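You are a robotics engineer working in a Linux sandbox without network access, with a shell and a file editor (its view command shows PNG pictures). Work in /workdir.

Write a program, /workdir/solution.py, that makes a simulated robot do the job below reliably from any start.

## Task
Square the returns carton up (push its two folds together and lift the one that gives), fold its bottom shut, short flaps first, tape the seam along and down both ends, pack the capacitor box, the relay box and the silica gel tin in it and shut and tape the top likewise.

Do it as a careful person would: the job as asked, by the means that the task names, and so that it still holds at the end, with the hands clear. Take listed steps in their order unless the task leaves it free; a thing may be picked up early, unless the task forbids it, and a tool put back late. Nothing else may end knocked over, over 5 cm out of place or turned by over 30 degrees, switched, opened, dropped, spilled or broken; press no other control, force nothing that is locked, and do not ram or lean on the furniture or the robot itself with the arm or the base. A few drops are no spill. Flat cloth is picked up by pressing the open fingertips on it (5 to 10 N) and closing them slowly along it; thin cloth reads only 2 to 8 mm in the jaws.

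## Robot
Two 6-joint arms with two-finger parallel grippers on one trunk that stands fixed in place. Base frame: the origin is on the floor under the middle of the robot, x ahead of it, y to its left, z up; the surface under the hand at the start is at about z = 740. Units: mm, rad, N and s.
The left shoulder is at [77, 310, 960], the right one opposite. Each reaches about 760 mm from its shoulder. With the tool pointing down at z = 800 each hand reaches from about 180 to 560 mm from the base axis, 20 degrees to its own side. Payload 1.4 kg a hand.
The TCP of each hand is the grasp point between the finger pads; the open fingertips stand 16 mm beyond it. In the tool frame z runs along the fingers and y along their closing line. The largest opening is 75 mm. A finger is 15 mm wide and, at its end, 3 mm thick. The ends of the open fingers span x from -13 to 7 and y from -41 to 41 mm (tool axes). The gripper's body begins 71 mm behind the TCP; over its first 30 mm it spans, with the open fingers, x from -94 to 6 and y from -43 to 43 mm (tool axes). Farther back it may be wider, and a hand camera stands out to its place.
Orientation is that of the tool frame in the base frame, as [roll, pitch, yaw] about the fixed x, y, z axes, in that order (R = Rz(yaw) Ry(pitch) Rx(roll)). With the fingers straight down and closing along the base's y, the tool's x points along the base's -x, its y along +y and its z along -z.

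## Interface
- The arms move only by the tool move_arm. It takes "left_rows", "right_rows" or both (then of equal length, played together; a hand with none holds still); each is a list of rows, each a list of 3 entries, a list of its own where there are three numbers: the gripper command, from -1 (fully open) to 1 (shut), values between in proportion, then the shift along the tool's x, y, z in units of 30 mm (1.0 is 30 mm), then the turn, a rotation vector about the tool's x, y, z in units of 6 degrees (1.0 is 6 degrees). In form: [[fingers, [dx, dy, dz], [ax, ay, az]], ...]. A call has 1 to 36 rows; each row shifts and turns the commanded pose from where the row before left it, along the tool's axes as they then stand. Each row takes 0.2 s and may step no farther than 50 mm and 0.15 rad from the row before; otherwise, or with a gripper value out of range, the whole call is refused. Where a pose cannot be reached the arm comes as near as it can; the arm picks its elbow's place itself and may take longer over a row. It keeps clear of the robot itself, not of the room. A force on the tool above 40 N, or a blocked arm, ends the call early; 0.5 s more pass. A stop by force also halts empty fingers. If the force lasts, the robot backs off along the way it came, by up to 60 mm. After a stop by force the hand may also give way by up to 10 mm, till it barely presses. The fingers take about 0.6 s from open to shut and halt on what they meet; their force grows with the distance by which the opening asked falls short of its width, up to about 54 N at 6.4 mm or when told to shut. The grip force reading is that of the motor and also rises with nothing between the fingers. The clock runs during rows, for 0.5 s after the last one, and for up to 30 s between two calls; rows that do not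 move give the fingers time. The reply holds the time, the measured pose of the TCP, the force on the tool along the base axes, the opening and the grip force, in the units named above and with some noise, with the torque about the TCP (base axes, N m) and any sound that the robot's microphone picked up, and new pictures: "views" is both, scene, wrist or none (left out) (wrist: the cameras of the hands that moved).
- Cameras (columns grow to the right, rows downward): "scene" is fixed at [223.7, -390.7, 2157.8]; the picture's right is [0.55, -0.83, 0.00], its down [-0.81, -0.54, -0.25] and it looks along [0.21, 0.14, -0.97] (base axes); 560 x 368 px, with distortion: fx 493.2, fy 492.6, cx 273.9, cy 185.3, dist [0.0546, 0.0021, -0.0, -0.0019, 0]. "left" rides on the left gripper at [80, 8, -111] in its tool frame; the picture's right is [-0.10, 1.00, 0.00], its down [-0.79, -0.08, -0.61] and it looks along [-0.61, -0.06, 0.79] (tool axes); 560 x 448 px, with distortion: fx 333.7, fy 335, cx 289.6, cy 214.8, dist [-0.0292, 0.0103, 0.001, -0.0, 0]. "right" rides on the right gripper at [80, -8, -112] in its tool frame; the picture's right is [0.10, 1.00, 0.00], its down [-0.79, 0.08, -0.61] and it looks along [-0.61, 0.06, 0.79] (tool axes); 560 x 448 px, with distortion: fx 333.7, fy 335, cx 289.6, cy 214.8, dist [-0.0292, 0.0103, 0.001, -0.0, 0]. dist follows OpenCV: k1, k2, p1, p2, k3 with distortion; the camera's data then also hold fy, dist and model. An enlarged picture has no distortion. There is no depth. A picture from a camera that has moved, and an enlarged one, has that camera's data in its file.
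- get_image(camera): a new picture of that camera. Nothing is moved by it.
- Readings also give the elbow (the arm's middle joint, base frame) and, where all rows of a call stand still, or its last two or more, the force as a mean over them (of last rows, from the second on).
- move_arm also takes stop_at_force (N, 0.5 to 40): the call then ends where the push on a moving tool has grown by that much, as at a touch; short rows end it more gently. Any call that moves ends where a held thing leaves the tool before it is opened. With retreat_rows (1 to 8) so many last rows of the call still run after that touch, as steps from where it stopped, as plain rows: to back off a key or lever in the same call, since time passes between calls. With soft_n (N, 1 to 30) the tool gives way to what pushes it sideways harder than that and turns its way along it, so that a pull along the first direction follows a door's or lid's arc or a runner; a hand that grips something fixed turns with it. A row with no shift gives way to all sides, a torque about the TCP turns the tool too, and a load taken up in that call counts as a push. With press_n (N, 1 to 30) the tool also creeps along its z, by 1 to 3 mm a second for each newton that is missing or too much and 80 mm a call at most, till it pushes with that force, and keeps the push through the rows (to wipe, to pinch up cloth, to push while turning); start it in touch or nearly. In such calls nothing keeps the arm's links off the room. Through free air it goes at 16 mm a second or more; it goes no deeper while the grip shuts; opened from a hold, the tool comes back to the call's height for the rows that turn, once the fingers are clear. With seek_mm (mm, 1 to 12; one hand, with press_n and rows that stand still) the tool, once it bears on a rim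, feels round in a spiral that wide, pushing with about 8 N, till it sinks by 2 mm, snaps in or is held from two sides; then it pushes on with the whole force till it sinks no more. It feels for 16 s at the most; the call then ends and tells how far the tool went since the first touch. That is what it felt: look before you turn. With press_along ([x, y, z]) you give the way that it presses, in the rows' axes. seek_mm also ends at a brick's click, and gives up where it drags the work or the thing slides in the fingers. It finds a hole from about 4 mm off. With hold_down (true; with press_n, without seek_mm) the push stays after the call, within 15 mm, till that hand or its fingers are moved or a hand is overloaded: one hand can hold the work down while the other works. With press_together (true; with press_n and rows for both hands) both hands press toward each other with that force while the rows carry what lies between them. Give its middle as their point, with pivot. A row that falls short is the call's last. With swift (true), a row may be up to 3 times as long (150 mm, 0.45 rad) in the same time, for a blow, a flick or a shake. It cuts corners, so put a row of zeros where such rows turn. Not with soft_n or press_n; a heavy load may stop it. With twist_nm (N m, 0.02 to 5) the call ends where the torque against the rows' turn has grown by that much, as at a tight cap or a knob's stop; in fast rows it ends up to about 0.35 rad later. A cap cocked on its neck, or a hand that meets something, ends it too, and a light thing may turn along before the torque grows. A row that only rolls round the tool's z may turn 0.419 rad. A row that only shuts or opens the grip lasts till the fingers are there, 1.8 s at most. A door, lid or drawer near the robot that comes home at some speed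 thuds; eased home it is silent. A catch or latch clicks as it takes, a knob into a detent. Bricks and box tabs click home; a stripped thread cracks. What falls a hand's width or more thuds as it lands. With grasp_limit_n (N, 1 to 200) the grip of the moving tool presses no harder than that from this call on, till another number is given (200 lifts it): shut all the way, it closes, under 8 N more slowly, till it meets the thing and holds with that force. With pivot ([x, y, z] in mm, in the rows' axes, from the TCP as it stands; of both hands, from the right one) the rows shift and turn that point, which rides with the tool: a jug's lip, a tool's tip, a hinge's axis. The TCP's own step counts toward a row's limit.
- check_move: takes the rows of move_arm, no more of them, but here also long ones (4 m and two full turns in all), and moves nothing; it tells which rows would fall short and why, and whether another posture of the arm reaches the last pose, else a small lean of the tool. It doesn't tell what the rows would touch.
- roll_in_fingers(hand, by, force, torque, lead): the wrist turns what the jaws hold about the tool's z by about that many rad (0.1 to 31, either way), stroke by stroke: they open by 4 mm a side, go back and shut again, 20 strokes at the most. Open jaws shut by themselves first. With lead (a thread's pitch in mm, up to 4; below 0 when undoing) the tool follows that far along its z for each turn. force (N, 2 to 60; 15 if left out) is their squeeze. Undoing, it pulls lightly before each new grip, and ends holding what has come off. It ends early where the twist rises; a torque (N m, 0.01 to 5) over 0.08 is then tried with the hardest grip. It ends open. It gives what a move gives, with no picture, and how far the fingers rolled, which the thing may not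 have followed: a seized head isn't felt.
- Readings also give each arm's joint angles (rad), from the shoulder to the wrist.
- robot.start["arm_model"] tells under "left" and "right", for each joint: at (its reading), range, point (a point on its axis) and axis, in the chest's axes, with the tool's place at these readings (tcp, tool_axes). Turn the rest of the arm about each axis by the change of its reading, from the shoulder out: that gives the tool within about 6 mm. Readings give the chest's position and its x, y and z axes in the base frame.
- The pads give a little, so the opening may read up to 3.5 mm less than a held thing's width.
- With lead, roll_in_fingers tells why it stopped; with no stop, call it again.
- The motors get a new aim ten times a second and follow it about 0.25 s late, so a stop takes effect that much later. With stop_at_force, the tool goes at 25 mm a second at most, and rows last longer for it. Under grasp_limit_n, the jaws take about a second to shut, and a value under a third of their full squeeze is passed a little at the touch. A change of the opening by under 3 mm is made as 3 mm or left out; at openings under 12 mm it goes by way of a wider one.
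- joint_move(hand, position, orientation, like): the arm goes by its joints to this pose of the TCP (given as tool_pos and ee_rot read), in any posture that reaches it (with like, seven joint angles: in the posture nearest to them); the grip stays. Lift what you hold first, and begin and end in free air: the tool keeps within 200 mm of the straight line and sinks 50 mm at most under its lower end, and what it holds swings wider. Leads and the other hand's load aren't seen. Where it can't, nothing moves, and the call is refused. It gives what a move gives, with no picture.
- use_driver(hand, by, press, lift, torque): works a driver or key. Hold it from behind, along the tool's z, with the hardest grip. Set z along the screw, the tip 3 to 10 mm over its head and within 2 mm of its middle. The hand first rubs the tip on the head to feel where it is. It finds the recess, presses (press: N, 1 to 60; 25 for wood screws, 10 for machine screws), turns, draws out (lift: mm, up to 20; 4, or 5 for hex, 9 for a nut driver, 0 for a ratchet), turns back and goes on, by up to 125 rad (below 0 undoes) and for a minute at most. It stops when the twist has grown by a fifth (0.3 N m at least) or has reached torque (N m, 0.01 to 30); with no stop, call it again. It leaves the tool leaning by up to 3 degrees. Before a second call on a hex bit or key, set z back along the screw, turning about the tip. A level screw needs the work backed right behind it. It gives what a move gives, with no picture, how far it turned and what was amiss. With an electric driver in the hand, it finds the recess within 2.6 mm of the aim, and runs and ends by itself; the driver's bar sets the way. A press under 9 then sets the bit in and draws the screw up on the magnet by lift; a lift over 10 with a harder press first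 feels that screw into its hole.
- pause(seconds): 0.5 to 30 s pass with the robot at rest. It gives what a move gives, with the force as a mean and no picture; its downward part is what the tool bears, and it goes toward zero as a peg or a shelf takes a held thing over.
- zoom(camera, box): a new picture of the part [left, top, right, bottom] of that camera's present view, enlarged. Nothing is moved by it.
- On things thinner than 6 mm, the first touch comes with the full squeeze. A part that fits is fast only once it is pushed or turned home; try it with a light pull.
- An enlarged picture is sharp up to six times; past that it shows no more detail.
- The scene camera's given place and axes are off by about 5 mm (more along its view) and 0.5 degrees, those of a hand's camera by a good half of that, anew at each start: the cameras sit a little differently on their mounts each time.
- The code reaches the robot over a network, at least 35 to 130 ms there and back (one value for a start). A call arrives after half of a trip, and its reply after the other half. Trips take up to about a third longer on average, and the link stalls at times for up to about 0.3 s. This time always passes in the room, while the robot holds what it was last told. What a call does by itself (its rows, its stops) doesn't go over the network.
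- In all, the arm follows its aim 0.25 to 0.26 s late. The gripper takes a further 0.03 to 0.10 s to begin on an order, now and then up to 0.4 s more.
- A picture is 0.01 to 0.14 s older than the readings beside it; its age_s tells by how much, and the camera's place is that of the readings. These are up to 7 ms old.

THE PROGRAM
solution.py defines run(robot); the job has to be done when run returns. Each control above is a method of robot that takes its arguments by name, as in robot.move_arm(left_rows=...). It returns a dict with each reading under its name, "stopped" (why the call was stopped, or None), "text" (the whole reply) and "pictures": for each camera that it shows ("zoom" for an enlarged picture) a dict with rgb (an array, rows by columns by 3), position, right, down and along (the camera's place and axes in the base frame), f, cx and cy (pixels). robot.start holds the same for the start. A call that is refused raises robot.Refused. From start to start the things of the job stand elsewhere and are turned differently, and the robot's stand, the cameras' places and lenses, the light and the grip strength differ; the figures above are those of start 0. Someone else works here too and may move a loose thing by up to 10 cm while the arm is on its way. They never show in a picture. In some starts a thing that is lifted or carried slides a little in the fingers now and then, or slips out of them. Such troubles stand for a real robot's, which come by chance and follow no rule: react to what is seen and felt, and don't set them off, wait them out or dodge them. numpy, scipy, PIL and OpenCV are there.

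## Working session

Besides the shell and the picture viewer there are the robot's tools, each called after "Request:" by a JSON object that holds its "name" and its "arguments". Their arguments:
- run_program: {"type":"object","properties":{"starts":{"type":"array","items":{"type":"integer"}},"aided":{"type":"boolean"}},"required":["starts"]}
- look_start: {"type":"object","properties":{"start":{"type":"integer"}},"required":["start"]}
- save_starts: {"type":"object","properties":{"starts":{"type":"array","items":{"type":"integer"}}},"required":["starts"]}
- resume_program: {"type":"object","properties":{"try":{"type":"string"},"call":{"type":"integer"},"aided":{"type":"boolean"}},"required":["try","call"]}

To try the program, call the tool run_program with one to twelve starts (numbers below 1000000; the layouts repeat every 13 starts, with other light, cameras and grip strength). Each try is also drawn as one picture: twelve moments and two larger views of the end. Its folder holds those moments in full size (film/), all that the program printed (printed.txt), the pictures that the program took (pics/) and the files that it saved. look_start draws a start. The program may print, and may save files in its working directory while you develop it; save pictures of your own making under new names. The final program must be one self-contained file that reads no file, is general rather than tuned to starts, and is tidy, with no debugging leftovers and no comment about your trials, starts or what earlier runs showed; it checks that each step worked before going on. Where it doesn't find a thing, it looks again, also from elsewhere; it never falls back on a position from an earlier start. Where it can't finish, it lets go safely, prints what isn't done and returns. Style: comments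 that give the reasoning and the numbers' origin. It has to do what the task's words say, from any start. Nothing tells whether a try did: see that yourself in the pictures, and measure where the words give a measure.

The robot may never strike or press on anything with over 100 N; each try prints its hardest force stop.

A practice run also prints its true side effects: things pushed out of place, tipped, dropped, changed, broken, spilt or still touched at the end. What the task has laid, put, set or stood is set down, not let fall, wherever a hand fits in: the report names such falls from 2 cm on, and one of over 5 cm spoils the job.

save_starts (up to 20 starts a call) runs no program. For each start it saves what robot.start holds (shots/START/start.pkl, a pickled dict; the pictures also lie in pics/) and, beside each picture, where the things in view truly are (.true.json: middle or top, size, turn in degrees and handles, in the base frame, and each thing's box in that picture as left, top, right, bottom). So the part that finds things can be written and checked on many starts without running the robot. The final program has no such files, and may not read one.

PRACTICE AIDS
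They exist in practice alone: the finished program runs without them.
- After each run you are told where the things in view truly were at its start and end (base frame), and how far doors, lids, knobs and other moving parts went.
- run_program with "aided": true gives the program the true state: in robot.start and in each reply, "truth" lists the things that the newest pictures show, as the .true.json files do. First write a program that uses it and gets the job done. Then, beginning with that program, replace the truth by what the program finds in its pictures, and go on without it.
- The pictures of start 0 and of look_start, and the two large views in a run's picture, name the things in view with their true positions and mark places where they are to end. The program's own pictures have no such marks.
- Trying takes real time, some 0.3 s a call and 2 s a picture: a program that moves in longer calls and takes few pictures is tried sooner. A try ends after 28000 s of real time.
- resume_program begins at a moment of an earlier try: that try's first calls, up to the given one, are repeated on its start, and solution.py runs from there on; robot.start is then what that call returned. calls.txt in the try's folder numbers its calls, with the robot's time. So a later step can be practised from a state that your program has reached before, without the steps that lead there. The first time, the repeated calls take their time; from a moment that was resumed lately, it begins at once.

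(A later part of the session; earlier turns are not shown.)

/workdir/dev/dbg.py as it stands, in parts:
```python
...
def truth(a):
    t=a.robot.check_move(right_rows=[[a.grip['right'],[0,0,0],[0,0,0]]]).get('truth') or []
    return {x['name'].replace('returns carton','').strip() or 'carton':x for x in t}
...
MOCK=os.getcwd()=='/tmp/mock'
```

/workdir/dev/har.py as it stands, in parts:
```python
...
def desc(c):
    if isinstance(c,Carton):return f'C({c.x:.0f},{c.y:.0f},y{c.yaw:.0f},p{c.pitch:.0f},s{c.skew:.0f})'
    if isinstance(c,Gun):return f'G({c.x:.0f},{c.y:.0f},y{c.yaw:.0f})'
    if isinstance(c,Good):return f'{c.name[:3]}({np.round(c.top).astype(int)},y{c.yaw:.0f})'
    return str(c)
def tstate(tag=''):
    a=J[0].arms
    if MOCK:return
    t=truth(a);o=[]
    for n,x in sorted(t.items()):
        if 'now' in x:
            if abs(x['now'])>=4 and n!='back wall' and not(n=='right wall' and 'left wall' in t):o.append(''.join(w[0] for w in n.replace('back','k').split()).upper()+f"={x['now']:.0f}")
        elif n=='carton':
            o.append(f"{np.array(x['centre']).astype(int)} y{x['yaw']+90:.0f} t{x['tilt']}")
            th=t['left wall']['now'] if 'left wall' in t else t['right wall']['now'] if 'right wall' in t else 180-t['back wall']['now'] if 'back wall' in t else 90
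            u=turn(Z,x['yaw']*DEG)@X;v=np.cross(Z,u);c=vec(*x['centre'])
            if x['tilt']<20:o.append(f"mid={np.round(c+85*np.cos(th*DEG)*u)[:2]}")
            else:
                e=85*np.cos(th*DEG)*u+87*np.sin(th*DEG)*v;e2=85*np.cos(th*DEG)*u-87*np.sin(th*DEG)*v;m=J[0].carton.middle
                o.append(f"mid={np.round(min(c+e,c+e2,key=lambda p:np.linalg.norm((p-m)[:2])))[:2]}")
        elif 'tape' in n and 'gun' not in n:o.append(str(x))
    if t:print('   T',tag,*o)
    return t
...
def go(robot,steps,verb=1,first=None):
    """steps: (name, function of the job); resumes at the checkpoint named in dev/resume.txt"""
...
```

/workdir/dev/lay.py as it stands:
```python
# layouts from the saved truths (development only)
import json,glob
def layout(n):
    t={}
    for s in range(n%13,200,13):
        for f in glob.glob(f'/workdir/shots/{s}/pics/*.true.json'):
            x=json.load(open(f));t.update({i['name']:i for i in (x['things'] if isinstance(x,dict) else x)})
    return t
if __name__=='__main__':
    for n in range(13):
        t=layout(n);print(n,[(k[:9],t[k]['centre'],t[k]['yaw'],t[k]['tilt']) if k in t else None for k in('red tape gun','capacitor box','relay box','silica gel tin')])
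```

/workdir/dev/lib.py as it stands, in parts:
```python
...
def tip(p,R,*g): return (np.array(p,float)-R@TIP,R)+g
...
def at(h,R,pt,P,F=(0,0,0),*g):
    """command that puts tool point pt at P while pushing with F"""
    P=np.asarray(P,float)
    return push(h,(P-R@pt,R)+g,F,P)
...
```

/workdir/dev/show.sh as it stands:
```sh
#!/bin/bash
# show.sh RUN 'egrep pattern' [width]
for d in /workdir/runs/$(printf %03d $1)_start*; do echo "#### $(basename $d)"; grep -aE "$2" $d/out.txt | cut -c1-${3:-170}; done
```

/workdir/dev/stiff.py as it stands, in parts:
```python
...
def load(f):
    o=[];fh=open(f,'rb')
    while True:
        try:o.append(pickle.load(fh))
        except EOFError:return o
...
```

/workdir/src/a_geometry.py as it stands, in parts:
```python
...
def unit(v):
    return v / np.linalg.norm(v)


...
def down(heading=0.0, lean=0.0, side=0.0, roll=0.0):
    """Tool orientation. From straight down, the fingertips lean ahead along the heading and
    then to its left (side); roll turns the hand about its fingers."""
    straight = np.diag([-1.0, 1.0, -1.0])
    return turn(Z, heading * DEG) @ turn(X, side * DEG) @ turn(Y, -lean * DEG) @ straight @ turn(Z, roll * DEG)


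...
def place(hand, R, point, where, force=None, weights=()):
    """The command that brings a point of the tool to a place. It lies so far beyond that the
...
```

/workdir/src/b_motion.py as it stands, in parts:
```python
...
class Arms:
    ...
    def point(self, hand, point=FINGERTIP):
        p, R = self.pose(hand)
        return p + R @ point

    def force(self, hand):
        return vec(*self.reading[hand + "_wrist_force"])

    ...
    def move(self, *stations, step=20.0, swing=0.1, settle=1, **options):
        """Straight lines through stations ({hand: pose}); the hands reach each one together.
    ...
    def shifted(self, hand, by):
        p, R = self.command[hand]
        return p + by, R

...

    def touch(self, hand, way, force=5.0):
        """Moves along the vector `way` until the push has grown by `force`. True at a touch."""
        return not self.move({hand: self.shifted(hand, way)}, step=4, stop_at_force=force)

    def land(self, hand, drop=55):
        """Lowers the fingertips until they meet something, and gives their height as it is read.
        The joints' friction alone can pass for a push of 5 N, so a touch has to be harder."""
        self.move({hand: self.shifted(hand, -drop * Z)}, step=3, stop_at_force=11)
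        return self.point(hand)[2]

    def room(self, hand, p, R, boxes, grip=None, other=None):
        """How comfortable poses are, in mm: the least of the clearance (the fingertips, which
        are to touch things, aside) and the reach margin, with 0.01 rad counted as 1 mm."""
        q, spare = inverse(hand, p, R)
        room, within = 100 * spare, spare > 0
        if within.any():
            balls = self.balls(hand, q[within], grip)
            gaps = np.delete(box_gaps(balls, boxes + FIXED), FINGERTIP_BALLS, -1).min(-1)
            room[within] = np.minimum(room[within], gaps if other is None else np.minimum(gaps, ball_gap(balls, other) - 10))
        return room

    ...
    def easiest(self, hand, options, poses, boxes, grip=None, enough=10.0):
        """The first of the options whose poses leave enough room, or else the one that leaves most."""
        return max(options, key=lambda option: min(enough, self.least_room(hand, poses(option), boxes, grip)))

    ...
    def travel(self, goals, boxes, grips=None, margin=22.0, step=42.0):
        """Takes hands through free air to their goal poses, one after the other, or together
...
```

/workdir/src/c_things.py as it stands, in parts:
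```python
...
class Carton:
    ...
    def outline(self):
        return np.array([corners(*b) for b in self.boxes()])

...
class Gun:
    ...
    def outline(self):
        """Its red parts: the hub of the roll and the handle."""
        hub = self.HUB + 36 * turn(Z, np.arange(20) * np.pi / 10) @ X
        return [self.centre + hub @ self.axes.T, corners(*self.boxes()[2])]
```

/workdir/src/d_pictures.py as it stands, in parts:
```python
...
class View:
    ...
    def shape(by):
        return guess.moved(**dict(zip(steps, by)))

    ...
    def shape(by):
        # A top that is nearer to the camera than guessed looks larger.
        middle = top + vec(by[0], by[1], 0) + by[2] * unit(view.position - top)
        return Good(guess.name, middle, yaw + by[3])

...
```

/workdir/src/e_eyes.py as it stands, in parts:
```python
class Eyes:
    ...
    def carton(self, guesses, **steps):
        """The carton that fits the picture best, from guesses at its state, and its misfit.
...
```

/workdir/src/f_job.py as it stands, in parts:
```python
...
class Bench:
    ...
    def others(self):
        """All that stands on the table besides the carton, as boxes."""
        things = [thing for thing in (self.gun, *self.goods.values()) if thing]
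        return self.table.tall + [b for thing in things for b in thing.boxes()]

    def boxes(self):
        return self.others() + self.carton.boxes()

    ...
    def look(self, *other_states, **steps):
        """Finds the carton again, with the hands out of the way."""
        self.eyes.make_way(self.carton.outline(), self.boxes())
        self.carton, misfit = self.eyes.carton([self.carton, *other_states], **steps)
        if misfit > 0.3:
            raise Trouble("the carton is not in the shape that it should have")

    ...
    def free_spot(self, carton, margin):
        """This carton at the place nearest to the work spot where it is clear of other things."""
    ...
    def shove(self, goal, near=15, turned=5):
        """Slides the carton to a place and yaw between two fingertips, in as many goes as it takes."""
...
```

```bash
cd /workdir; dev/show.sh 54 'TRIAL r|look|shove|FAIL|\|  *stop' 230 | grep -v '^  shove:'
```

```text
#### 054_start16
== shove call=15 t=28
  shove C(440,-230,y0,p0,s2) -> C(440,-230,y-0,p0,s2) [(array([-208.,    0.,    3.]), array([ 0.2,  0. , -1. ])), (array([208.,   0.,   3.]), array([ 0.1,  0.4, -0.9]))]
  look t=59 C(436,-219,y-0,p0,s2)
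TRIAL rs=4 rh=10 up=34 left=5,-33,1 land=[749. 742.] th0=2.0: [4/1 z23 th2.0] [6/1 z32 th2.0] [6/0 z37 th2.0] [5/1 z43 th2.0] [5/-0 z48 th2.0]
  look t=92 C(425,-96,y1,p0,s2)
TRIAL rs=-12 rh=10 up=34 left=5,-50,1 land=[748. 742.] th0=2.0: [9/3 z18 th3.1] [8/1 z24 th3.1] [5/2 z29 th2.0] [6/1 z30 th2.0] [7/2 z32 th2.0]
  look t=124 C(427,-11,y-2,p0,s2)
TRIAL rs=4 rh=10 up=60 left=5,-33,1 land=[748. 743.] th0=2.0: [6/1 z36 th2.0] [6/1 z54 th2.0] [6/3 z65 th2.0] [8/0 z69 th2.0] [13/-0 z72 th2.0]
  look t=157 C(435,59,y-5,p0,s2)
TRIAL rs=4 rh=10 up=20 left=5,-33,1 land=[749. 744.] th0=2.0: [11/1 z15 th2.0] [13/-1 z18 th2.0] [17/-0 z21 th2.0] [21/-0 z22 th2.0] [23/0 z23 th2.0]
  look t=188 C(433,56,y-7,p0,s2)
TRIAL rs=4 rh=10 up=34 left=5,-33,4 land=[749. 743.] th0=2.0: [11/1 z21 th2.0] [13/1 z28 th2.0] [15/-0 z33 th2.0] [21/0 z34 th2.0] [23/-1 z36 th2.0]
  look t=220 C(434,56,y-7,p0,s2)
TRIAL rs=30 rh=10 up=30 left=5,-33,1 land=[749. 747.] th0=2.0: [10/1 z18 th2.0] [14/-1 z26 th2.0] [20/1 z32 th2.1] [21/-0 z34 th10.3]
  look t=246 C(436,56,y-7,p0,s2)
TRIAL rs=15 rh=10 up=34 left=5,-33,1 land=[749. 746.] th0=2.0: [10/1 z21 th2.0] [13/-1 z28 th2.0] [16/0 z35 th2.0] [22/1 z36 th2.0] [22/0 z36 th2.0]
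  look t=276 C(438,56,y-6,p0,s2)
TRIAL rs=-25 rh=10 up=34 left=5,-33,1 land=[749. 739.] th0=2.0: [9/1 z22 th2.0] [14/1 z30 th2.0] [16/-1 z34 th2.0] [17/0 z36 th2.0] [22/-0 z36 th2.0]
  look t=307 C(437,54,y-7,p0,s2)
#### 054_start6
== shove call=15 t=28
  shove C(450,-160,y0,p0,s2) -> C(450,-160,y-0,p0,s2) [(array([-208.,    0.,    3.]), array([ 0.2,  0. , -1. ])), (array([208.,   0.,   3.]), array([ 0.1,  0. , -1. ]))]
  look t=53 C(449,-151,y1,p0,s2)
TRIAL rs=4 rh=10 up=34 left=5,-33,1 land=[742. 742.] th0=2.0: [11/10 z23 th2.0] [14/14 z28 th2.0] [20/17 z34 th2.0] [23/21 z36 th9.3]
  look t=83 C(451,-119,y1,p0,s2)
   | stopped in row 12 (left hand): the force on the tool passed its limit at 40 N (the readings are from after the stop); the commanded pose is now the measured one
TRIAL rs=-12 rh=10 up=34 left=5,-33,1 land=[742. 743.] th0=2.0: [8/6 z19 th2.0] [11/11 z26 th2.0] [16/15 z30 th2.0] [18/17 z31 th8.7]
  look t=113 C(449,-93,y1,p0,s2)
TRIAL rs=4 rh=10 up=60 left=5,-33,1 land=[742. 742.] th0=2.0: [11/8 z34 th2.0] [15/14 z49 th2.0] [19/17 z60 th2.0] [23/20 z60 th2.0] [28/23 z60 th2.0]
  look t=147 C(450,-69,y1,p0,s2)
   | stopped in row 10 (left hand): the force on the tool passed its limit at 40 N (the readings are from after the stop); the commanded pose is now the measured one
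TRIAL rs=4 rh=10 up=20 left=5,-33,1 land=[742. 742.] th0=2.0: [9/7 z17 th2.0] [11/11 z20 th2.0] [17/16 z22 th2.0] [21/19 z23 th2.0] [25/23 z23 th2.0]
  look t=178 C(450,-46,y0,p0,s2)
TRIAL rs=4 rh=10 up=34 left=5,-33,4 land=[755. 742.] th0=2.0: [4/-0 z24 th2.0] [3/0 z34 th2.0] [5/0 z43 th2.0] [4/0 z48 th2.0] [6/-0 z54 th2.1]
  look t=210 C(437,55,y0,p0,s2)
TRIAL rs=30 rh=10 up=30 left=15,-33,1 land=[750. 744.] th0=2.4: [5/-1 z26 th4.6] [4/0 z42 th4.6] [3/-0 z53 th4.6] [5/1 z61 th4.6] [2/1 z72 th4.6]
  look t=240 C(420,116,y-6,p0,s2)
TRIAL rs=15 rh=10 up=34 left=5,-33,1 land=[751. 745.] th0=2.0: [5/1 z28 th2.0] [4/1 z39 th2.0] [5/-1 z51 th2.0] [5/0 z57 th2.0] [5/-1 z65 th2.0]
  look t=270 C(429,175,y-6,p0,s2)
TRIAL rs=-25 rh=10 up=34 left=5,-33,1 land=[751. 742.] th0=2.0: [14/3 z16 th2.0] [2/1 z23 th2.0] [16/2 z24 th3.4] [12/-2 z25 th3.8] [14/-2 z24 th4.8]
  look t=302 C(437,197,y-9,p0,s2)
```

```bash
cd /workdir; ls runs/054_start16/ | head -40 | tr '\n' ' '; cat > /tmp/t.py <<'E'
import sys;sys.path.insert(0,'/workdir/dev')
from dbg import *
d='/workdir/runs/054_start16/'
j=pickle.load(open(d+'ck_shove.pkl','rb'))[0]
g=j.table.gaps
im=np.clip(128+g*3,0,255).astype(np.uint8)[::-1,::-1]
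im=cv2.cvtColor(cv2.resize(im,None,fx=2,fy=2,interpolation=0),cv2.COLOR_GRAY2BGR)
c=j.free_spot(j.carton.but(yaw=0),35)
for cc,col in((j.carton,(0,255,0)),(c,(0,0,255))):
  for p in cc.outline().reshape(-1,3):
    i,k=(p[:2]-MAP[0,0,:2])/CELL;cv2.circle(im,(int(im.shape[1]-2*k),int(im.shape[0]-2*i)),1,col,-1)
s=cv2.imread('/workdir/shots/16/pics/000_scene.png') if os.path.exists('/workdir/shots/16') else cv2.imread(sorted(glob.glob(d+'pics/*scene*.png'))[1])
o=np.zeros((368,650+560,3),np.uint8);o[:340,:650]=im;o[:,650:]=s
cv2.imwrite('/tmp/a.png',o)
E
python3 /tmp/t.py
```

```text
calls.txt ck_pop.pkl ck_rep.pkl ck_shove.pkl film film.png log.pkl out.txt pics printed.txt solution.py v001_fit.jpg v001_fit.pkl v002_fit.jpg v002_fit.pkl v003_rim.jpg v003_rim.pkl v004_rim.jpg v004_rim.pkl v005_rim.jpg v005_rim.pkl v006_tip.jpg v006_tip.pkl v007_tip.jpg v007_tip.pkl v008_fit.jpg v008_fit.pkl v009_fit.jpg v009_fit.pkl v010_fit.jpg v010_fit.pkl v011_fit.jpg v011_fit.pkl v012_fit.jpg v012_fit.pkl v013_fit.jpg v013_fit.pkl v014_fit.jpg v014_fit.pkl v015_fit.jpg 
```

View /tmp/a.png

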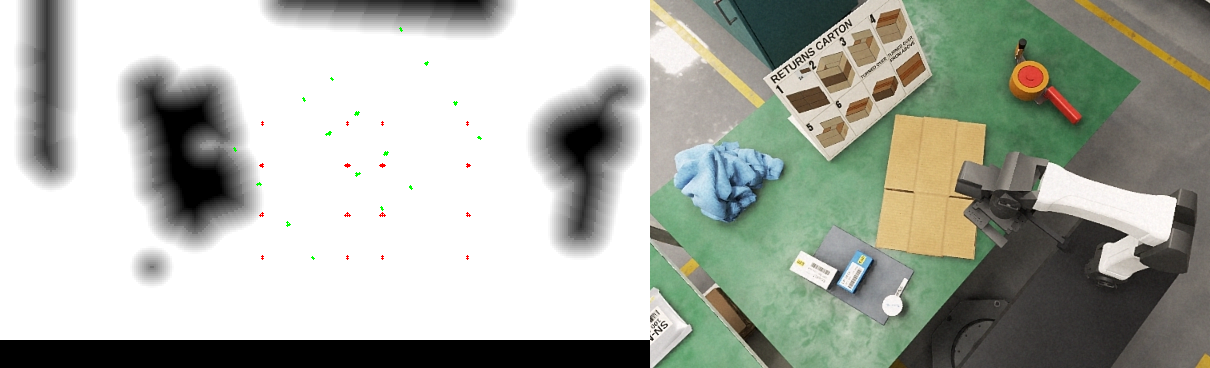

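```bash
cd /workdir; ls runs/054_start16/film; grep -aE 'lineup|   T|found|^  shove:' runs/054_start16/out.txt | head -14 | cut -c1-170;grep -aE 'lineup|   T|found|^  shove:' runs/054_start6/out.txt | head -14 | cut -c1-170; python3 - <<'E'
import pickle,numpy as np,sys
sys.path.insert(0,'/workdir/dev')
from dbg import *
f=open('/workdir/runs/054_start16/log.pkl','rb')
while 1:
    c,g,r=pickle.load(f)
    if r['clock']>80:break
    if r['clock']>58:
        R=Rotation.from_euler('xyz',r['left_ee_rot']).as_matrix()
        print(r['clock'],vec(*r['left_tool_pos'])+R@FINGERTIP,r['left_wrist_force'],np.round(r['left_joint angles'],2))
E
python3 dev/mont.py 54_start16 'film/*' 4 0.5 2>&1 | tail -1; cat dev/mont.py
```

```text
00_0s.png
01_4s.png
02_35s.png
03_52s.png
04_78s.png
05_95s.png
06_121s.png
07_145s.png
08_181s.png
09_216s.png
10_272s.png
11_309s.png
  lineup [array([ 1.5, 16.3,  0. ]), array([-10.1,   0.7,  -0. ])]
  found C(532,-214,y36,p0,s2) G(500,-651,y-10) rel([510 113 782],y104) cap([590 181 788],y16) sil([379 107 793],y1)
   T  [ 476 -154  742] y36 t0 mid=[ 526. -223.]
  shove:130 t=45 | l [411 -51 745] e=[-10  10  -6] F=[-4  3 -1] | r [ 660 -385  755] e=[ 14 -23   7] F=[ 2 -7  0]
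  shove:132 t=52 | l [430 -22 745] e=[-6 21 -5] F=[4 4 5] | r [ 453 -436  757] e=[ 10 -20   8] F=[ 2 -6  2]
  shove:139 t=54 | l [439 -25 745] e=[-7 22 -5] F=[-2  7  2] | r [ 443 -439  757] e=[  7 -19   8] F=[ 2 -5  2]
  shove:142 t=56 | l [442  -2 771] e=[ 2 -2 -1] F=[ 3 -2 -1] | r [ 439 -462  784] e=[-1 -2 -1] F=[-1  0 -1]
   T  [ 432 -143  742] y0 t0 mid=[ 432. -228.]
   T  [418 -25 742] y2 t0 mid=[ 421. -110.]
   T  [426  61 742] y-2 t0 mid=[423. -24.]
   T  [438 129 742] y-5 t0 mid=[431.  44.]
   T  [438 131 742] y-6 t0 mid=[429.  47.]
   T  [439 131 742] y-7 t0 mid=[429.  47.]
   T  [442 130 742] y-7 t0 mid=[432.  46.]
  lineup [array([ 7.3,  5.1, -0. ]), array([-3.1,  7.6,  0. ])]
  found C(500,-88,y5,p0,s2) G(504,-463,y-12) rel([496 268 782],y101) cap([600 333 788],y159) sil([612 191 793],y7)
   T  [491  -7 742] y5 t0 mid=[498. -92.]
  shove:130 t=43 | l [477 115 746] e=[-4 18 -4] F=[-3  8  1] | r [ 519 -289  741] e=[  3 -19  -1] F=[ 0 -7  1]
  shove:132 t=46 | l [443  48 746] e=[-4 22 -4] F=[-2  8  2] | r [ 453 -361  741] e=[  3 -17  -1] F=[ 2 -5  1]
  shove:139 t=48 | l [443  46 746] e=[-5 23 -5] F=[-2  9  2] | r [ 451 -364  741] e=[  2 -16  -1] F=[ 2 -6  0]
  shove:142 t=50 | l [450  69 772] e=[ 0 -1 -2] F=[0 0 0] | r [ 450 -389  771] e=[ 0  1 -3] F=[ 2 -1  0]
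   T  [445 -72 742] y1 t0 mid=[ 446. -157.]
   T  [448 -40 742] y1 t0 mid=[ 449. -125.]
   T  [445 -13 742] y1 t0 mid=[446. -98.]
   T  [447  11 742] y1 t0 mid=[448. -74.]
   T  [447  36 742] y0 t0 mid=[447. -49.]
   T  [435 135 742] y0 t0 mid=[435.  50.]
   T  [428 195 742] y-6 t0 mid=[419. 111.]
59.3 [316.6 232.1 980.2] [1.3, 0.5, 0.1] [ 0.3  0.1  0.   1.6  1.4  1.6 -0. ]
64.2 [436.4  16.  759.7] [0.0, -0.7, 0.5] [0.4 0.8 0.  1.6 0.3 1.1 0.5]
66.2 [436.8  15.  748.5] [2.8, 1.9, 1.4] [0.4 0.9 0.  1.6 0.3 1.1 0.5]
69.1 [437.1  15.2 748.7] [0.8, 0.8, 0.8] [0.4 0.9 0.  1.6 0.3 1.1 0.5]
72.9 [432.1 -20.4 751.5] [-2.5, 1.8, 1.3] [0.5 0.9 0.  1.6 0.3 1.1 0.6]
75.8 [431.8 -31.8 752.9] [-1.5, 1.3, -0.3] [0.5 0.9 0.  1.6 0.3 1.1 0.6]
77.9 [429.3 -38.  755.4] [-0.1, 1.4, 1.3] [0.5 0.9 0.  1.5 0.3 1.1 0.6]
79.9 [426.1 -43.5 758.2] [1.6, 0.0, 0.2] [0.5 0.9 0.  1.6 0.3 1.  0.7]
ValueError: need at least one array to concatenate
import sys,glob,cv2,numpy as np,os
# mont.py run pattern cols [scale]
run=sorted(glob.glob(f'/workdir/runs/{int(sys.argv[1]):03d}_*')) if sys.argv[1].isdigit() else [sys.argv[1]]
pats=sys.argv[2].split(',') if len(sys.argv)>2 else ['v*.png']
cols=int(sys.argv[3]) if len(sys.argv)>3 else 3
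sc=float(sys.argv[4]) if len(sys.argv)>4 else 1
fs=[f for r in run for p in pats for f in sorted(glob.glob(r+'/'+p)) if f.endswith(('.png','.jpg'))]
ims=[cv2.imread(f) for f in fs]
W=int(560*sc);ims=[cv2.resize(i,(W,int(i.shape[0]*W/i.shape[1])),interpolation=cv2.INTER_AREA if sc<1 else cv2.INTER_CUBIC) for i in ims]
for i,f in zip(ims,fs):
    cv2.putText(i,os.path.basename(f)[:-4],(3,14),0,.5,(0,0,0),3);cv2.putText(i,os.path.basename(f)[:-4],(3,14),0,.5,(0,255,255),1)
rows=[]
for i in range(0,len(ims),cols):
    r=ims[i:i+cols];h=max(a.shape[0] for a in r);o=np.zeros((h,W*cols,3),np.uint8)
    for j,a in enumerate(r):o[:a.shape[0],j*W:(j+1)*W]=a
    rows.append(o)
cv2.imwrite('/tmp/a.png',np.vstack(rows));print(len(ims),'pics')
```

```bash
cd /workdir; python3 - <<'E'
p='src/b_motion.py';s=open(p).read()
a=s.index('    def touch(self');b=s.index('    def room(self')
s=s[:a]+'''    def land(self, hand, drop=50, force=6):
        """Lowers a hand until it meets something, and gives its fingertips' height as it is read."""
        self.move({hand: self.shifted(hand, -drop * Z)}, step=2.5, stop_at_force=force)
        return self.point(hand)[2]

'''+s[b:]
open(p,'w').write(s)
E
cat > solution.py <<'E'
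import sys; sys.path.insert(0,'/workdir/dev')
from har import *
def rep(j):print('  found',desc(j.carton),desc(j.gun),*[desc(g) for g in j.goods.values()]);tstate()
def sh(j):j.shove(j.free_spot(j.carton.but(yaw=0), 60), 18, 6)
def theta(a):
    if MOCK:return 2
    t=truth(a)
    return t['left wall']['now'] if 'left wall' in t else t['right wall']['now'] if 'right wall' in t else 180-t['back wall']['now'] if 'back wall' in t else -1
def trial(j,rs,rh,up,ls=None,lh=1,pt=vec(-3,5,6),top=33):
    sh(j)
    arms,flat,u=j.arms,j.carton,j.carton.u
    folds={"left":flat.at(-208,0,lh),"right":flat.at(205,0,0)}
    lean,side=arms.easiest("left",itertools.product((5,15,25),(-33,-42,-50) if ls is None else (ls,)),lambda o:[tip("left",down(flat.yaw,*o),folds["left"]+10*Z,f*u) for f in(0,28)],j.others(),1,8)
    def poses(force,up,dn=1):
        push=unit(-410*u-(up-4)*Z)
        return {"left":tip("left",down(flat.yaw,lean,side),folds["left"],.85*force*u-dn*(lh<2)*(.3*force)*Z),"right":place("right",down(flat.yaw,10,rs),pt,folds["right"]+up*Z,force*push)}
    arms.travel({h:(p-20*SIDE[h]*u+20*Z,R) for h,(p,R) in poses(0,rh).items()},j.boxes(),dict(left=1,right=1))
    zs=[]
    for h in HANDS:z=arms.land(h);zs.append(z);folds[h]=folds[h]+(z-TABLE_Z)*Z
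    arms.move({h:(p-18*SIDE[h]*u,R) for h,(p,R) in poses(0,rh).items()},poses(0,rh),poses(7,rh,.5),poses(11,rh),step=5,settle=2)
    o=f'TRIAL rs={rs} rh={rh} up={up} left={lean},{side},{lh} land={np.round(zs)} F0={arms.force("right")@u:.0f}/{-arms.force("left")@u:.0f}:'
    for h,point in(("left",FINGERTIP),("right",pt)):folds[h]=folds[h]+u*((arms.point(h,point)-folds[h])@u)
    for f,z in zip(np.linspace(12,top,7),(.6,1,1,1,1,1,1)):
        ok=arms.move(poses(f,rh+(up-rh)*z),step=4,settle=2);th=theta(arms)
        o+=f' [{arms.force("right")@u:.0f}/{-arms.force("left")@u:.0f} z{arms.point("right",pt)[2]-zs[1]:.0f} {th}]'
        if not ok or th>6 or -arms.force("left")@u<4 and not MOCK:break
    print(o)
    arms.move(poses(8,rh+3),poses(0,rh),step=8)
    arms.move({h:arms.shifted(h,-25*SIDE[h]*u+30*Z) for h in HANDS},step=10)
    j.look()
def pop(j):
    VERB[0]=0
    T=vec(-3,0,16)
    trial(j,-10,10,30);trial(j,-16,10,24);trial(j,-6,10,20);trial(j,30,10,26,pt=T);trial(j,-10,10,30,lh=3.5);trial(j,-10,10,30,ls=-15)
def run(robot):
    go(robot,[('survey',Job.survey),('rep',rep),('shove',sh),('pop',pop)])
E
export OMP_NUM_THREADS=1 OPENBLAS_NUM_THREADS=1; python3 dev/mock.py 6 | tail -3
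```

```text
WARN hits left -7 ball 15 row 0 of 22   after    rim v009_rim sil(
mock end   look t=228 C(500,-90,y6,p0,s
```

Request:
{"name": "run_program", "arguments": {"starts": [6,16,25], "aided": true}}

```text
start 6: the program ran to its end; ended at 295 s after 154 calls; force stops 0; side effects: none; picture: runs/055_start6/film.png
truly, at the start (base frame, mm): returns carton middle [491.0, -7.0, 742.0], turned -85.0 degrees; capacitor box middle [599.0, 328.0, 769.0], turned -21.0 degrees; returns carton inside top [446.0, -11.0, 828.0], turned -85.0 degrees; relay box middle [494.0, 263.0, 766.0], turned -79.0 degrees; silica gel tin middle [611.0, 190.0, 769.0], turned -178.0 degrees; returns carton front bottom flap middle [397.0, -15.0, 742.0], turned to 0.0 degrees (shut 90.0, open 0.0); returns carton left bottom flap middle [398.0, 21.0, 749.0], turned to 0.0 degrees (shut 90.0, open 0.0); returns carton back bottom flap middle [412.0, -184.0, 752.0], turned to 0.0 degrees (shut 90.0, open 0.0); returns carton left wall middle [488.0, 28.0, 749.0], turned to 2.0 degrees (shut 90.0, open 0.0); returns carton back wall middle [505.0, -176.0, 752.0], turned to 178.0 degrees (shut 90.0, open 0.0); returns carton left top flap middle [578.0, 36.0, 749.0], turned to 0.0 degrees (shut 90.0, open 0.0); returns carton front top flap middle [584.0, 1.0, 742.0], turned to 0.0 degrees (shut 90.0, open 0.0); returns board middle [492.0, 263.0, 744.0], turned -79.0 degrees; returns carton back top flap middle [599.0, -168.0, 752.0], turned to 0.0 degrees (shut 90.0, open 0.0)
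truly, at the end (base frame, mm): returns carton middle [444.0, -42.0, 742.0], turned -90.0 degrees; capacitor box middle [599.0, 328.0, 769.0], turned -21.0 degrees; returns carton inside top [399.0, -42.0, 828.0], turned -90.0 degrees; relay box middle [494.0, 263.0, 766.0], turned -79.0 degrees; silica gel tin middle [611.0, 190.0, 769.0], turned -178.0 degrees; returns carton back bottom flap middle [351.0, -212.0, 752.0], turned to 0.1 degrees (shut 90.0, open 0.0); returns carton back wall middle [445.0, -212.0, 752.0], turned to 178.0 degrees (shut 90.0, open 0.0); returns board middle [492.0, 263.0, 744.0], turned -79.0 degrees; returns carton back top flap middle [539.0, -211.0, 752.0], turned to 0.1 degrees (shut 90.0, open 0.0); red tape gun middle [496.0, -468.0, 769.0], turned -12.0 degrees; returns carton left bottom flap middle [354.0, -7.0, 749.0], turned to 0.1 degrees (shut 90.0, open 0.0); returns carton left wall middle [444.0, -7.0, 749.0], turned to 2.0 degrees (shut 90.0, open 0.0); returns carton front bottom flap middle [350.0, -42.0, 742.0], turned to 0.0 degrees (shut 90.0, open 0.0); returns carton left top flap middle [534.0, -6.0, 749.0], turned to 0.1 degrees (shut 90.0, open 0.0); returns carton front top flap middle [538.0, -41.0, 742.0], turned to 0.0 degrees (shut 90.0, open 0.0)
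truly, parts that move: returns carton front bottom flap turns from 90 (shut) to 0 (open) degrees: 0 at the start, 0 to 0 on the way, 0 at the end; returns carton left bottom flap turns from 90 (shut) to 0 (open) degrees: 0 at the start, 0 to 0.1 on the way, 0.1 at the end; returns carton back bottom flap turns from 90 (shut) to 0 (open) degrees: 0 at the start, 0 to 0.1 on the way, 0.1 at the end; returns carton left wall turns from 90 (shut) to 0 (open) degrees: 2 at the start, 2 to 8.8 on the way, 2 at the end; returns carton back wall turns from 90 (shut) to 0 (open) degrees: 178 at the start, 171.2 to 178 on the way, 178 at the end; returns carton left top flap turns from 90 (shut) to 0 (open) degrees: 0 at the start, 0 to 0.1 on the way, 0.1 at the end; returns carton front top flap turns from 90 (shut) to 0 (open) degrees: 0 at the start, 0 to 0 on the way, 0 at the end; returns carton back top flap turns from 90 (shut) to 0 (open) degrees: 0 at the start, 0 to 0.1 on the way, 0.1 at the end

start 16: the program ran to its end; ended at 583 s after 263 calls; force stops 0; side effects: none; picture: runs/055_start16/film.png
truly, at the start (base frame, mm): returns carton middle [476.0, -154.0, 742.0], turned -54.0 degrees; capacitor box middle [585.0, 170.0, 769.0], turned 16.0 degrees; returns carton inside top [440.0, -180.0, 828.0], turned -54.0 degrees; relay box middle [505.0, 101.0, 766.0], turned -76.0 degrees; silica gel tin middle [374.0, 95.0, 771.0], turned 38.0 degrees; returns carton left bottom flap middle [383.0, -178.0, 749.0], turned to 0.0 degrees (shut 90.0, open 0.0); returns carton front bottom flap middle [400.0, -209.0, 742.0], turned to 0.0 degrees (shut 90.0, open 0.0); returns carton left wall middle [456.0, -126.0, 749.0], turned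 to 2.0 degrees (shut 90.0, open 0.0); returns carton back bottom flap middle [500.0, -347.0, 752.0], turned to 0.0 degrees (shut 90.0, open 0.0); returns carton left top flap middle [529.0, -73.0, 749.0], turned to 0.0 degrees (shut 90.0, open 0.0); returns carton front top flap middle [552.0, -99.0, 742.0], turned to 0.0 degrees (shut 90.0, open 0.0); returns carton back wall middle [576.0, -292.0, 752.0], turned to 178.0 degrees (shut 90.0, open 0.0)
truly, at the end (base frame, mm): returns carton middle [429.0, -143.0, 742.0], turned -89.0 degrees; capacitor box middle [591.0, 203.0, 769.0], turned 4.0 degrees; returns carton inside top [385.0, -144.0, 828.0], turned -89.0 degrees; relay box middle [500.0, 151.0, 766.0], turned -87.0 degrees; silica gel tin middle [369.0, 169.0, 771.0], turned 28.0 degrees; returns carton back bottom flap middle [340.0, -315.0, 751.0], turned to 0.4 degrees (shut 90.0, open 0.0); returns carton back wall middle [433.0, -313.0, 752.0], turned to 178.0 degrees (shut 90.0, open 0.0); returns board middle [498.0, 151.0, 744.0], turned -87.0 degrees; returns carton back top flap middle [527.0, -310.0, 751.0], turned to 0.4 degrees (shut 90.0, open 0.0); returns carton front bottom flap middle [335.0, -145.0, 742.0], turned to 0.0 degrees (shut 90.0, open 0.0); red tape gun middle [492.0, -661.0, 769.0], turned -10.0 degrees; returns carton left bottom flap middle [338.0, -110.0, 748.0], turned to 0.2 degrees (shut 90.0, open 0.0); returns carton left wall middle [428.0, -108.0, 749.0], turned to 2.0 degrees (shut 90.0, open 0.0); returns carton front top flap middle [523.0, -141.0, 742.0], turned to 0.0 degrees (shut 90.0, open 0.0); returns carton left top flap middle [518.0, -106.0, 749.0], turned to 0.0 degrees (shut 90.0, open 0.0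)
truly, parts that move: returns carton left bottom flap turns from 90 (shut) to 0 (open) degrees: 0 at the start, 0 to 0.3 on the way, 0.2 at the end; returns carton front bottom flap turns from 90 (shut) to 0 (open) degrees: 0 at the start, 0 to 0 on the way, 0 at the end; returns carton left wall turns from 90 (shut) to 0 (open) degrees: 2 at the start, 2 to 8.4 on the way, 2 at the end; returns carton back bottom flap turns from 90 (shut) to 0 (open) degrees: 0 at the start, 0 to 0.4 on the way, 0.4 at the end; returns carton left top flap turns from 90 (shut) to 0 (open) degrees: 0 at the start, 0 to 0 on the way, 0 at the end; returns carton front top flap turns from 90 (shut) to 0 (open) degrees: 0 at the start, -0.1 to 0 on the way, 0 at the end; returns carton back wall turns from 90 (shut) to 0 (open) degrees: 178 at the start, 171.6 to 178 on the way, 178 at the end; returns carton back top flap turns from 90 (shut) to 0 (open) degrees: 0 at the start, 0 to 0.4 on the way, 0.4 at the end

start 25: the program ran to its end; ended at 25 s after 13 calls; force stops 0; side effects: none; picture: runs/055_start25/film.png
truly, at the start (base frame, mm): capacitor box middle [714.0, 235.0, 765.0], turned -141.0 degrees; returns carton inside top [435.0, -142.0, 828.0], turned -91.0 degrees; relay box middle [562.0, 145.0, 766.0], turned -66.0 degrees; silica gel tin middle [528.0, 26.0, 768.0], turned 131.0 degrees; returns carton front bottom flap middle [386.0, -141.0, 742.0], turned to 0.0 degrees (shut 90.0, open 0.0); returns carton left bottom flap middle [390.0, -106.0, 749.0], turned to 0.0 degrees (shut 90.0, open 0.0); returns carton back bottom flap middle [384.0, -311.0, 752.0], turned to 0.0 degrees (shut 90.0, open 0.0); returns carton left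 wall middle [480.0, -107.0, 749.0], turned to 2.0 degrees (shut 90.0, open 0.0); returns carton back wall middle [478.0, -312.0, 752.0], turned to 178.0 degrees (shut 90.0, open 0.0); returns carton left top flap middle [570.0, -108.0, 749.0], turned to 0.0 degrees (shut 90.0, open 0.0); returns carton front top flap middle [573.0, -143.0, 742.0], turned to 0.0 degrees (shut 90.0, open 0.0); returns carton back top flap middle [571.0, -313.0, 752.0], turned to 0.0 degrees (shut 90.0, open 0.0)
truly, at the end (base frame, mm): returns carton middle [480.0, -142.0, 742.0], turned -91.0 degrees; capacitor box middle [714.0, 235.0, 765.0], turned -141.0 degrees; returns carton inside top [435.0, -142.0, 828.0], turned -91.0 degrees; relay box middle [562.0, 145.0, 766.0], turned -66.0 degrees; silica gel tin middle [528.0, 26.0, 768.0], turned 131.0 degrees; returns carton left wall middle [480.0, -107.0, 749.0], turned to 2.0 degrees (shut 90.0, open 0.0); returns carton left bottom flap middle [390.0, -106.0, 749.0], turned to 0.0 degrees (shut 90.0, open 0.0); returns carton front bottom flap middle [386.0, -141.0, 742.0], turned to 0.0 degrees (shut 90.0, open 0.0); returns carton back wall middle [478.0, -312.0, 752.0], turned to 178.0 degrees (shut 90.0, open 0.0); returns carton back bottom flap middle [384.0, -311.0, 752.0], turned to 0.0 degrees (shut 90.0, open 0.0); returns carton left top flap middle [570.0, -108.0, 749.0], turned to 0.0 degrees (shut 90.0, open 0.0); returns carton front top flap middle [573.0, -143.0, 742.0], turned to 0.0 degrees (shut 90.0, open 0.0); returns carton back top flap middle [571.0, -313.0, 752.0], turned to 0.0 degrees (shut 90.0, open 0.0); returns board middle [560.0, 144.0, 744.0], turned -66.0 degrees; red tape gun middle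 [537.0, -572.0, 769.0], turned -4.0 degrees; leaflet middle [905.0, -234.0, 873.0], turned -78.0 degrees
truly, parts that move: returns carton front bottom flap turns from 90 (shut) to 0 (open) degrees: 0 at the start, 0 to 0 on the way, 0 at the end; returns carton left bottom flap turns from 90 (shut) to 0 (open) degrees: 0 at the start, 0 to 0 on the way, 0 at the end; returns carton back bottom flap turns from 90 (shut) to 0 (open) degrees: 0 at the start, 0 to 0 on the way, 0 at the end; returns carton left wall turns from 90 (shut) to 0 (open) degrees: 2 at the start, 2 to 2 on the way, 2 at the end; returns carton back wall turns from 90 (shut) to 0 (open) degrees: 178 at the start, 178 to 178 on the way, 178 at the end; returns carton left top flap turns from 90 (shut) to 0 (open) degrees: 0 at the start, 0 to 0 on the way, 0 at the end; returns carton front top flap turns from 90 (shut) to 0 (open) degrees: 0 at the start, 0 to 0 on the way, 0 at the end; returns carton back top flap turns from 90 (shut) to 0 (open) degrees: 0 at the start, 0 to 0 on the way, 0 at the end
```

```bash
cd /workdir; dev/show.sh 55 'TRIAL r|look|FAIL|\|  *stop' 230 | grep -v '^  shove:'
```

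```text
#### 055_start16
  look t=58 C(488,-248,y-4,p0,s2)
  look t=85 C(441,-241,y-0,p0,s2)
TRIAL rs=-10 rh=10 up=30 left=5,-33,1 land=[741. 743.] F0=9/10: [13/12 z20 2.0] [15/15 z28 2.0] [17/15 z29 8.4]
  look t=112 C(442,-228,y1,p0,s2)
  look t=136 C(442,-202,y1,p0,s2)
  look t=162 C(438,-174,y4,p0,s2)
  look t=189 C(434,-150,y5,p0,s2)
  look t=217 C(435,-129,y4,p0,s2)
  look t=252 C(428,-181,y2,p0,s2)
  look t=282 C(440,-241,y1,p0,s2)
TRIAL rs=-16 rh=10 up=24 left=5,-33,1 land=[741. 744.] F0=10/9: [13/12 z16 2.0] [14/14 z21 6.1]
  look t=307 C(438,-226,y2,p0,s2)
  look t=334 C(439,-240,y1,p0,s2)
TRIAL rs=-6 rh=10 up=20 left=5,-33,1 land=[740. 743.] F0=10/7: [13/13 z13 2.0] [14/12 z17 2.0] [17/15 z19 5.2] [21/19 z18 4.6] [23/22 z18 4.7] [26/25 z18 4.6] [28/27 z19 5.0]
  look t=369 C(437,-228,y1,p0,s2)
  look t=395 C(440,-239,y1,p0,s2)
TRIAL rs=30 rh=10 up=26 left=5,-33,1 land=[741. 741.] F0=7/11: [10/7 z16 4.2] [12/10 z25 7.1]
  look t=419 C(439,-220,y2,p0,s2)
  look t=445 C(439,-237,y1,p0,s2)
  look t=470 C(440,-196,y1,p0,s2)
  look t=497 C(440,-238,y2,p0,s2)
TRIAL rs=-10 rh=10 up=30 left=5,-33,3.5 land=[741. 744.] F0=4/-0: [1/2 z17 2.0]
  look t=520 C(439,-173,y1,p0,s2)
  look t=548 C(439,-240,y1,p0,s2)
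TRIAL rs=-10 rh=10 up=30 left=5,-15,1 land=[741. 744.] F0=8/10: [13/8 z20 2.0] [15/11 z27 2.0] [13/16 z27 2.0] [19/18 z27 2.1] [23/21 z27 7.9]
  look t=580 C(436,-220,y1,p0,s2)
#### 055_start25
FAILED survey Trouble('an arm was stopped on its way')
#### 055_start6
  look t=54 C(450,-132,y1,p0,s2)
TRIAL rs=-10 rh=10 up=30 left=5,-33,1 land=[742. 743.] F0=10/9: [13/13 z21 2.0] [14/13 z29 2.0] [18/16 z29 8.6]
  look t=80 C(449,-124,y1,p0,s2)
TRIAL rs=-16 rh=10 up=24 left=5,-33,1 land=[742. 743.] F0=10/7: [14/12 z16 2.0] [16/15 z21 2.0] [20/17 z22 2.1] [22/21 z22 6.4]
  look t=108 C(446,-114,y1,p0,s2)
  look t=134 C(447,-132,y1,p0,s2)
   | stopped in row 4 (right hand): the arm was blocked; the commanded pose is now the measured one
TRIAL rs=-6 rh=10 up=20 left=5,-33,1 land=[742. 743.] F0=10/10: [14/14 z15 2.0] [17/15 z19 2.0] [19/18 z19 2.0] [23/20 z20 5.5] [25/23 z20 5.2] [28/27 z20 5.6] [-0/5 z21 2.0]
  look t=165 C(447,-125,y0,p0,s2)
TRIAL rs=30 rh=10 up=26 left=5,-33,1 land=[742. 746.] F0=2/1: [1/1 z34 2.0]
  look t=189 C(448,-120,y0,p0,s2)
  look t=213 C(448,-132,y1,p0,s2)
TRIAL rs=-10 rh=10 up=30 left=5,-33,3.5 land=[742. 743.] F0=2/-1: [1/0 z19 2.0]
  look t=236 C(449,-64,y-0,p0,s2)
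  look t=264 C(448,-132,y1,p0,s2)
TRIAL rs=-10 rh=10 up=30 left=5,-15,1 land=[742. 743.] F0=9/7: [13/11 z20 2.0] [15/14 z27 2.0] [18/17 z30 2.0] [21/20 z29 8.8]
  look t=292 C(446,-122,y0,p0,s2)
```

```bash
cd /workdir; grep -aE '^  shove C|look t|TRIAL r' runs/055_start16/out.txt | head -19 | sed 's/array//g' | cut -c1-170; tail -12 runs/055_start25/out.txt | cut -c1-250; cat > dev/trace.py <<'E'
# trace.py RUN_startS t0 t1: tips per call
import sys;sys.path.insert(0,'/workdir/dev')
from dbg import *
f=open(f'/workdir/runs/{sys.argv[1]}/log.pkl','rb');t0,t1=map(float,sys.argv[2:4]);hs=[h for h in HANDS if len(sys.argv)<5 or h[0] in sys.argv[4]]
try:
  while 1:
    c,g,r=pickle.load(f)
    if r['clock']>t1:break
    if r['clock']>t0:
        o=f"{r['clock']:.0f}"
        for h in hs:
            R=Rotation.from_euler('xyz',r[h+'_ee_rot']).as_matrix();p=vec(*r[h+'_tool_pos'])+R@FINGERTIP
            o+=f" | {p.round(1)} cmd {(c[h][0]+c[h][1]@FINGERTIP).round().astype(int)} F{np.round(r[h+'_wrist_force']).astype(int)} w{r[h+'_grip_width']}"
        print(o)
except EOFError:pass
E
python3 dev/trace.py 055_start16 112 162
```

```text
  shove C(440,-255,y0,p0,s2) -> C(440,-255,y-0,p0,s2) [(([-208.,    0.,    3.]), ([ 0.6,  0. , -0.8])), (([208.,   0.,   3.]), ([ 0.1,  0.4, -0.9]))]
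  look t=58 C(488,-248,y-4,p0,s2)
  shove C(440,-255,y0,p0,s2) -> C(440,-255,y-0,p0,s2) [(([-208.,    0.,    3.]), ([ 0.2,  0.4, -0.9])), (([208.,   0.,   3.]), ([ 0.1,  0. , -1. ]))]
  look t=85 C(441,-241,y-0,p0,s2)
TRIAL rs=-10 rh=10 up=30 left=5,-33,1 land=[741. 743.] F0=9/10: [13/12 z20 2.0] [15/15 z28 2.0] [17/15 z29 8.4]
  look t=112 C(442,-228,y1,p0,s2)
  shove C(440,-255,y0,p0,s2) -> C(440,-255,y-0,p0,s2) [(([-208.,    0.,    3.]), ([-0.1,  0.4, -0.9])), (([208.,   0.,   3.]), ([ 0.1,  0. , -1. ]))]
  look t=136 C(442,-202,y1,p0,s2)
  shove C(440,-255,y0,p0,s2) -> C(440,-255,y0,p0,s2) [(([-208.,    0.,    3.]), ([-0.1,  0.4, -0.9])), (([208.,   0.,   3.]), ([ 0.1,  0. , -1. ]))]
  look t=162 C(438,-174,y4,p0,s2)
  shove C(440,-255,y0,p0,s2) -> C(440,-255,y0,p0,s2) [(([-208.,    0.,    3.]), ([-0.1,  0.4, -0.9])), (([208.,   0.,   3.]), ([ 0.1,  0. , -1. ]))]
  look t=189 C(434,-150,y5,p0,s2)
  shove C(440,-255,y0,p0,s2) -> C(440,-255,y-0,p0,s2) [(([-208.,    0.,    3.]), ([-0.1,  0.4, -0.9])), (([208.,   0.,   3.]), ([ 0.1,  0. , -1. ]))]
  look t=217 C(435,-129,y4,p0,s2)
  shove C(440,-255,y0,p0,s2) -> C(440,-255,y-0,p0,s2) [(([ -83., -139.,    3.]), ([ 0.4, -0.1, -0.9])), (([-83., 139.,   3.]), ([-0.4,  0.1, -0.9]))]
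  look t=252 C(428,-181,y2,p0,s2)
  shove C(440,-255,y0,p0,s2) -> C(440,-255,y-0,p0,s2) [(([-208.,    0.,    3.]), ([-0.1,  0.4, -0.9])), (([208.,   0.,   3.]), ([ 0.1,  0. , -1. ]))]
  look t=282 C(440,-241,y1,p0,s2)
TRIAL rs=-16 rh=10 up=24 left=5,-33,1 land=[741. 744.] F0=10/9: [13/12 z16 2.0] [14/14 z21 6.1]
   | right hand out of reach, approached as far as the arm can: row 18 (row 18: the arm would meet the other arm; short by 21.0 mm and 0.052 rad)
FAILED survey Trouble('an arm was stopped on its way')
Traceback (most recent call last):
  File "/workdir/dev/har.py", line 58, in g
    r=f(s,*a,**k)
  File "/workdir/src/e_eyes.py", line 77, in line_up
    arms.travel({hand: (p[best], R[best])}, boxes, {hand: 1})
    ~~~~~~~~~~~^^^^^^^^^^^^^^^^^^^^^^^^^^^^^^^^^^^^^^^^^^^^^^
  File "/workdir/src/b_motion.py", line 186, in travel
    raise Trouble("an arm was stopped on its way")
dbg.Trouble: an arm was stopped on its way
   T end
118 | [435.2   2.2 769.4] cmd [439   2 768] F[-1  2  1] w0.0 | [ 446.2 -461.2  764.9] cmd [ 446 -458  768] F[-2  1  1] w0.0
121 | [437.2   0.1 752.7] cmd [437   0 753] F[-1  0  1] w0.0 | [ 446.4 -461.4  765.1] cmd [ 446 -458  768] F[1 0 0] w0.0
125 | [437.1   0.  752.9] cmd [437   0 753] F[0 1 1] w0.0 | [ 446.3 -461.8  739.9] cmd [ 446 -462  740] F[ 2 -1  2] w0.0
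128 | [435.3 -43.6 756.3] cmd [435 -45 757] F[0 1 0] w0.0 | [ 446.6 -422.5  740.2] cmd [ 446 -411  740] F[ 2 -3  1] w0.0
129 | [435.6 -71.1 757.5] cmd [436 -72 757] F[-1  2  0] w0.0 | [ 442.8 -437.6  739.4] cmd [ 442 -439  740] F[-1  2  1] w0.0
131 | [435.9 -77.1 757.1] cmd [436 -77 757] F[-1  2  1] w0.0 | [ 442.3 -439.3  739.2] cmd [ 440 -444  740] F[0 3 3] w0.0
134 | [440.8 -24.5 784.8] cmd [440 -25 786] F[ 2 -1  0] w0.0 | [ 439.9 -484.3  770. ] cmd [ 440 -485  773] F[-1  0 -2] w0.0
136 | [313.9 230.7 985.7] cmd [314 232 984] F[ 1 -1  0] w0.0 | [ 304.6 -391.1  980.7] cmd [ 307 -390  984] F[ 1 -1  0] w0.0
142 | [436.6  28.6 766.4] cmd [436  28 768] F[-2  2  1] w0.0 | [ 448.4 -432.8  768.7] cmd [ 448 -432  768] F[-1  1  0] w0.0
146 | [435.8  27.7 752.5] cmd [436  28 752] F[-1  1  2] w0.0 | [ 448.6 -432.9  768.8] cmd [ 448 -432  768] F[0 0 0] w0.0
150 | [436.5  28.6 752.7] cmd [436  28 752] F[1 0 1] w0.0 | [ 448.8 -433.4  739.4] cmd [ 449 -433  739] F[0 0 0] w0.0
153 | [434.9 -17.5 757.3] cmd [434 -19 756] F[0 2 1] w0.0 | [ 449.4 -394.5  739.9] cmd [ 448 -385  740] F[ 3 -3  0] w0.0
155 | [437.9 -71.5 757.3] cmd [436 -72 757] F[-1  1  0] w0.0 | [ 441.  -439.3  739.2] cmd [ 442 -439  739] F[1 1 3] w0.0
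156 | [437.7 -75.8 756.8] cmd [436 -75 757] F[0 2 0] w0.0 | [ 441.9 -441.9  739.7] cmd [ 443 -442  739] F[-2  1  1] w0.0
159 | [439.5 -26.7 783. ] cmd [440 -25 785] F[ 2 -3 -2] w0.0 | [ 439.  -484.4  771.1] cmd [ 440 -485  772] F[ 2  0 -2] w0.0
162 | [315.3 231.3 982.7] cmd [314 232 984] F[0 0 0] w0.0 | [ 306.6 -390.2  981. ] cmd [ 307 -390  984] F[ 1 -1  0] w0.0
```

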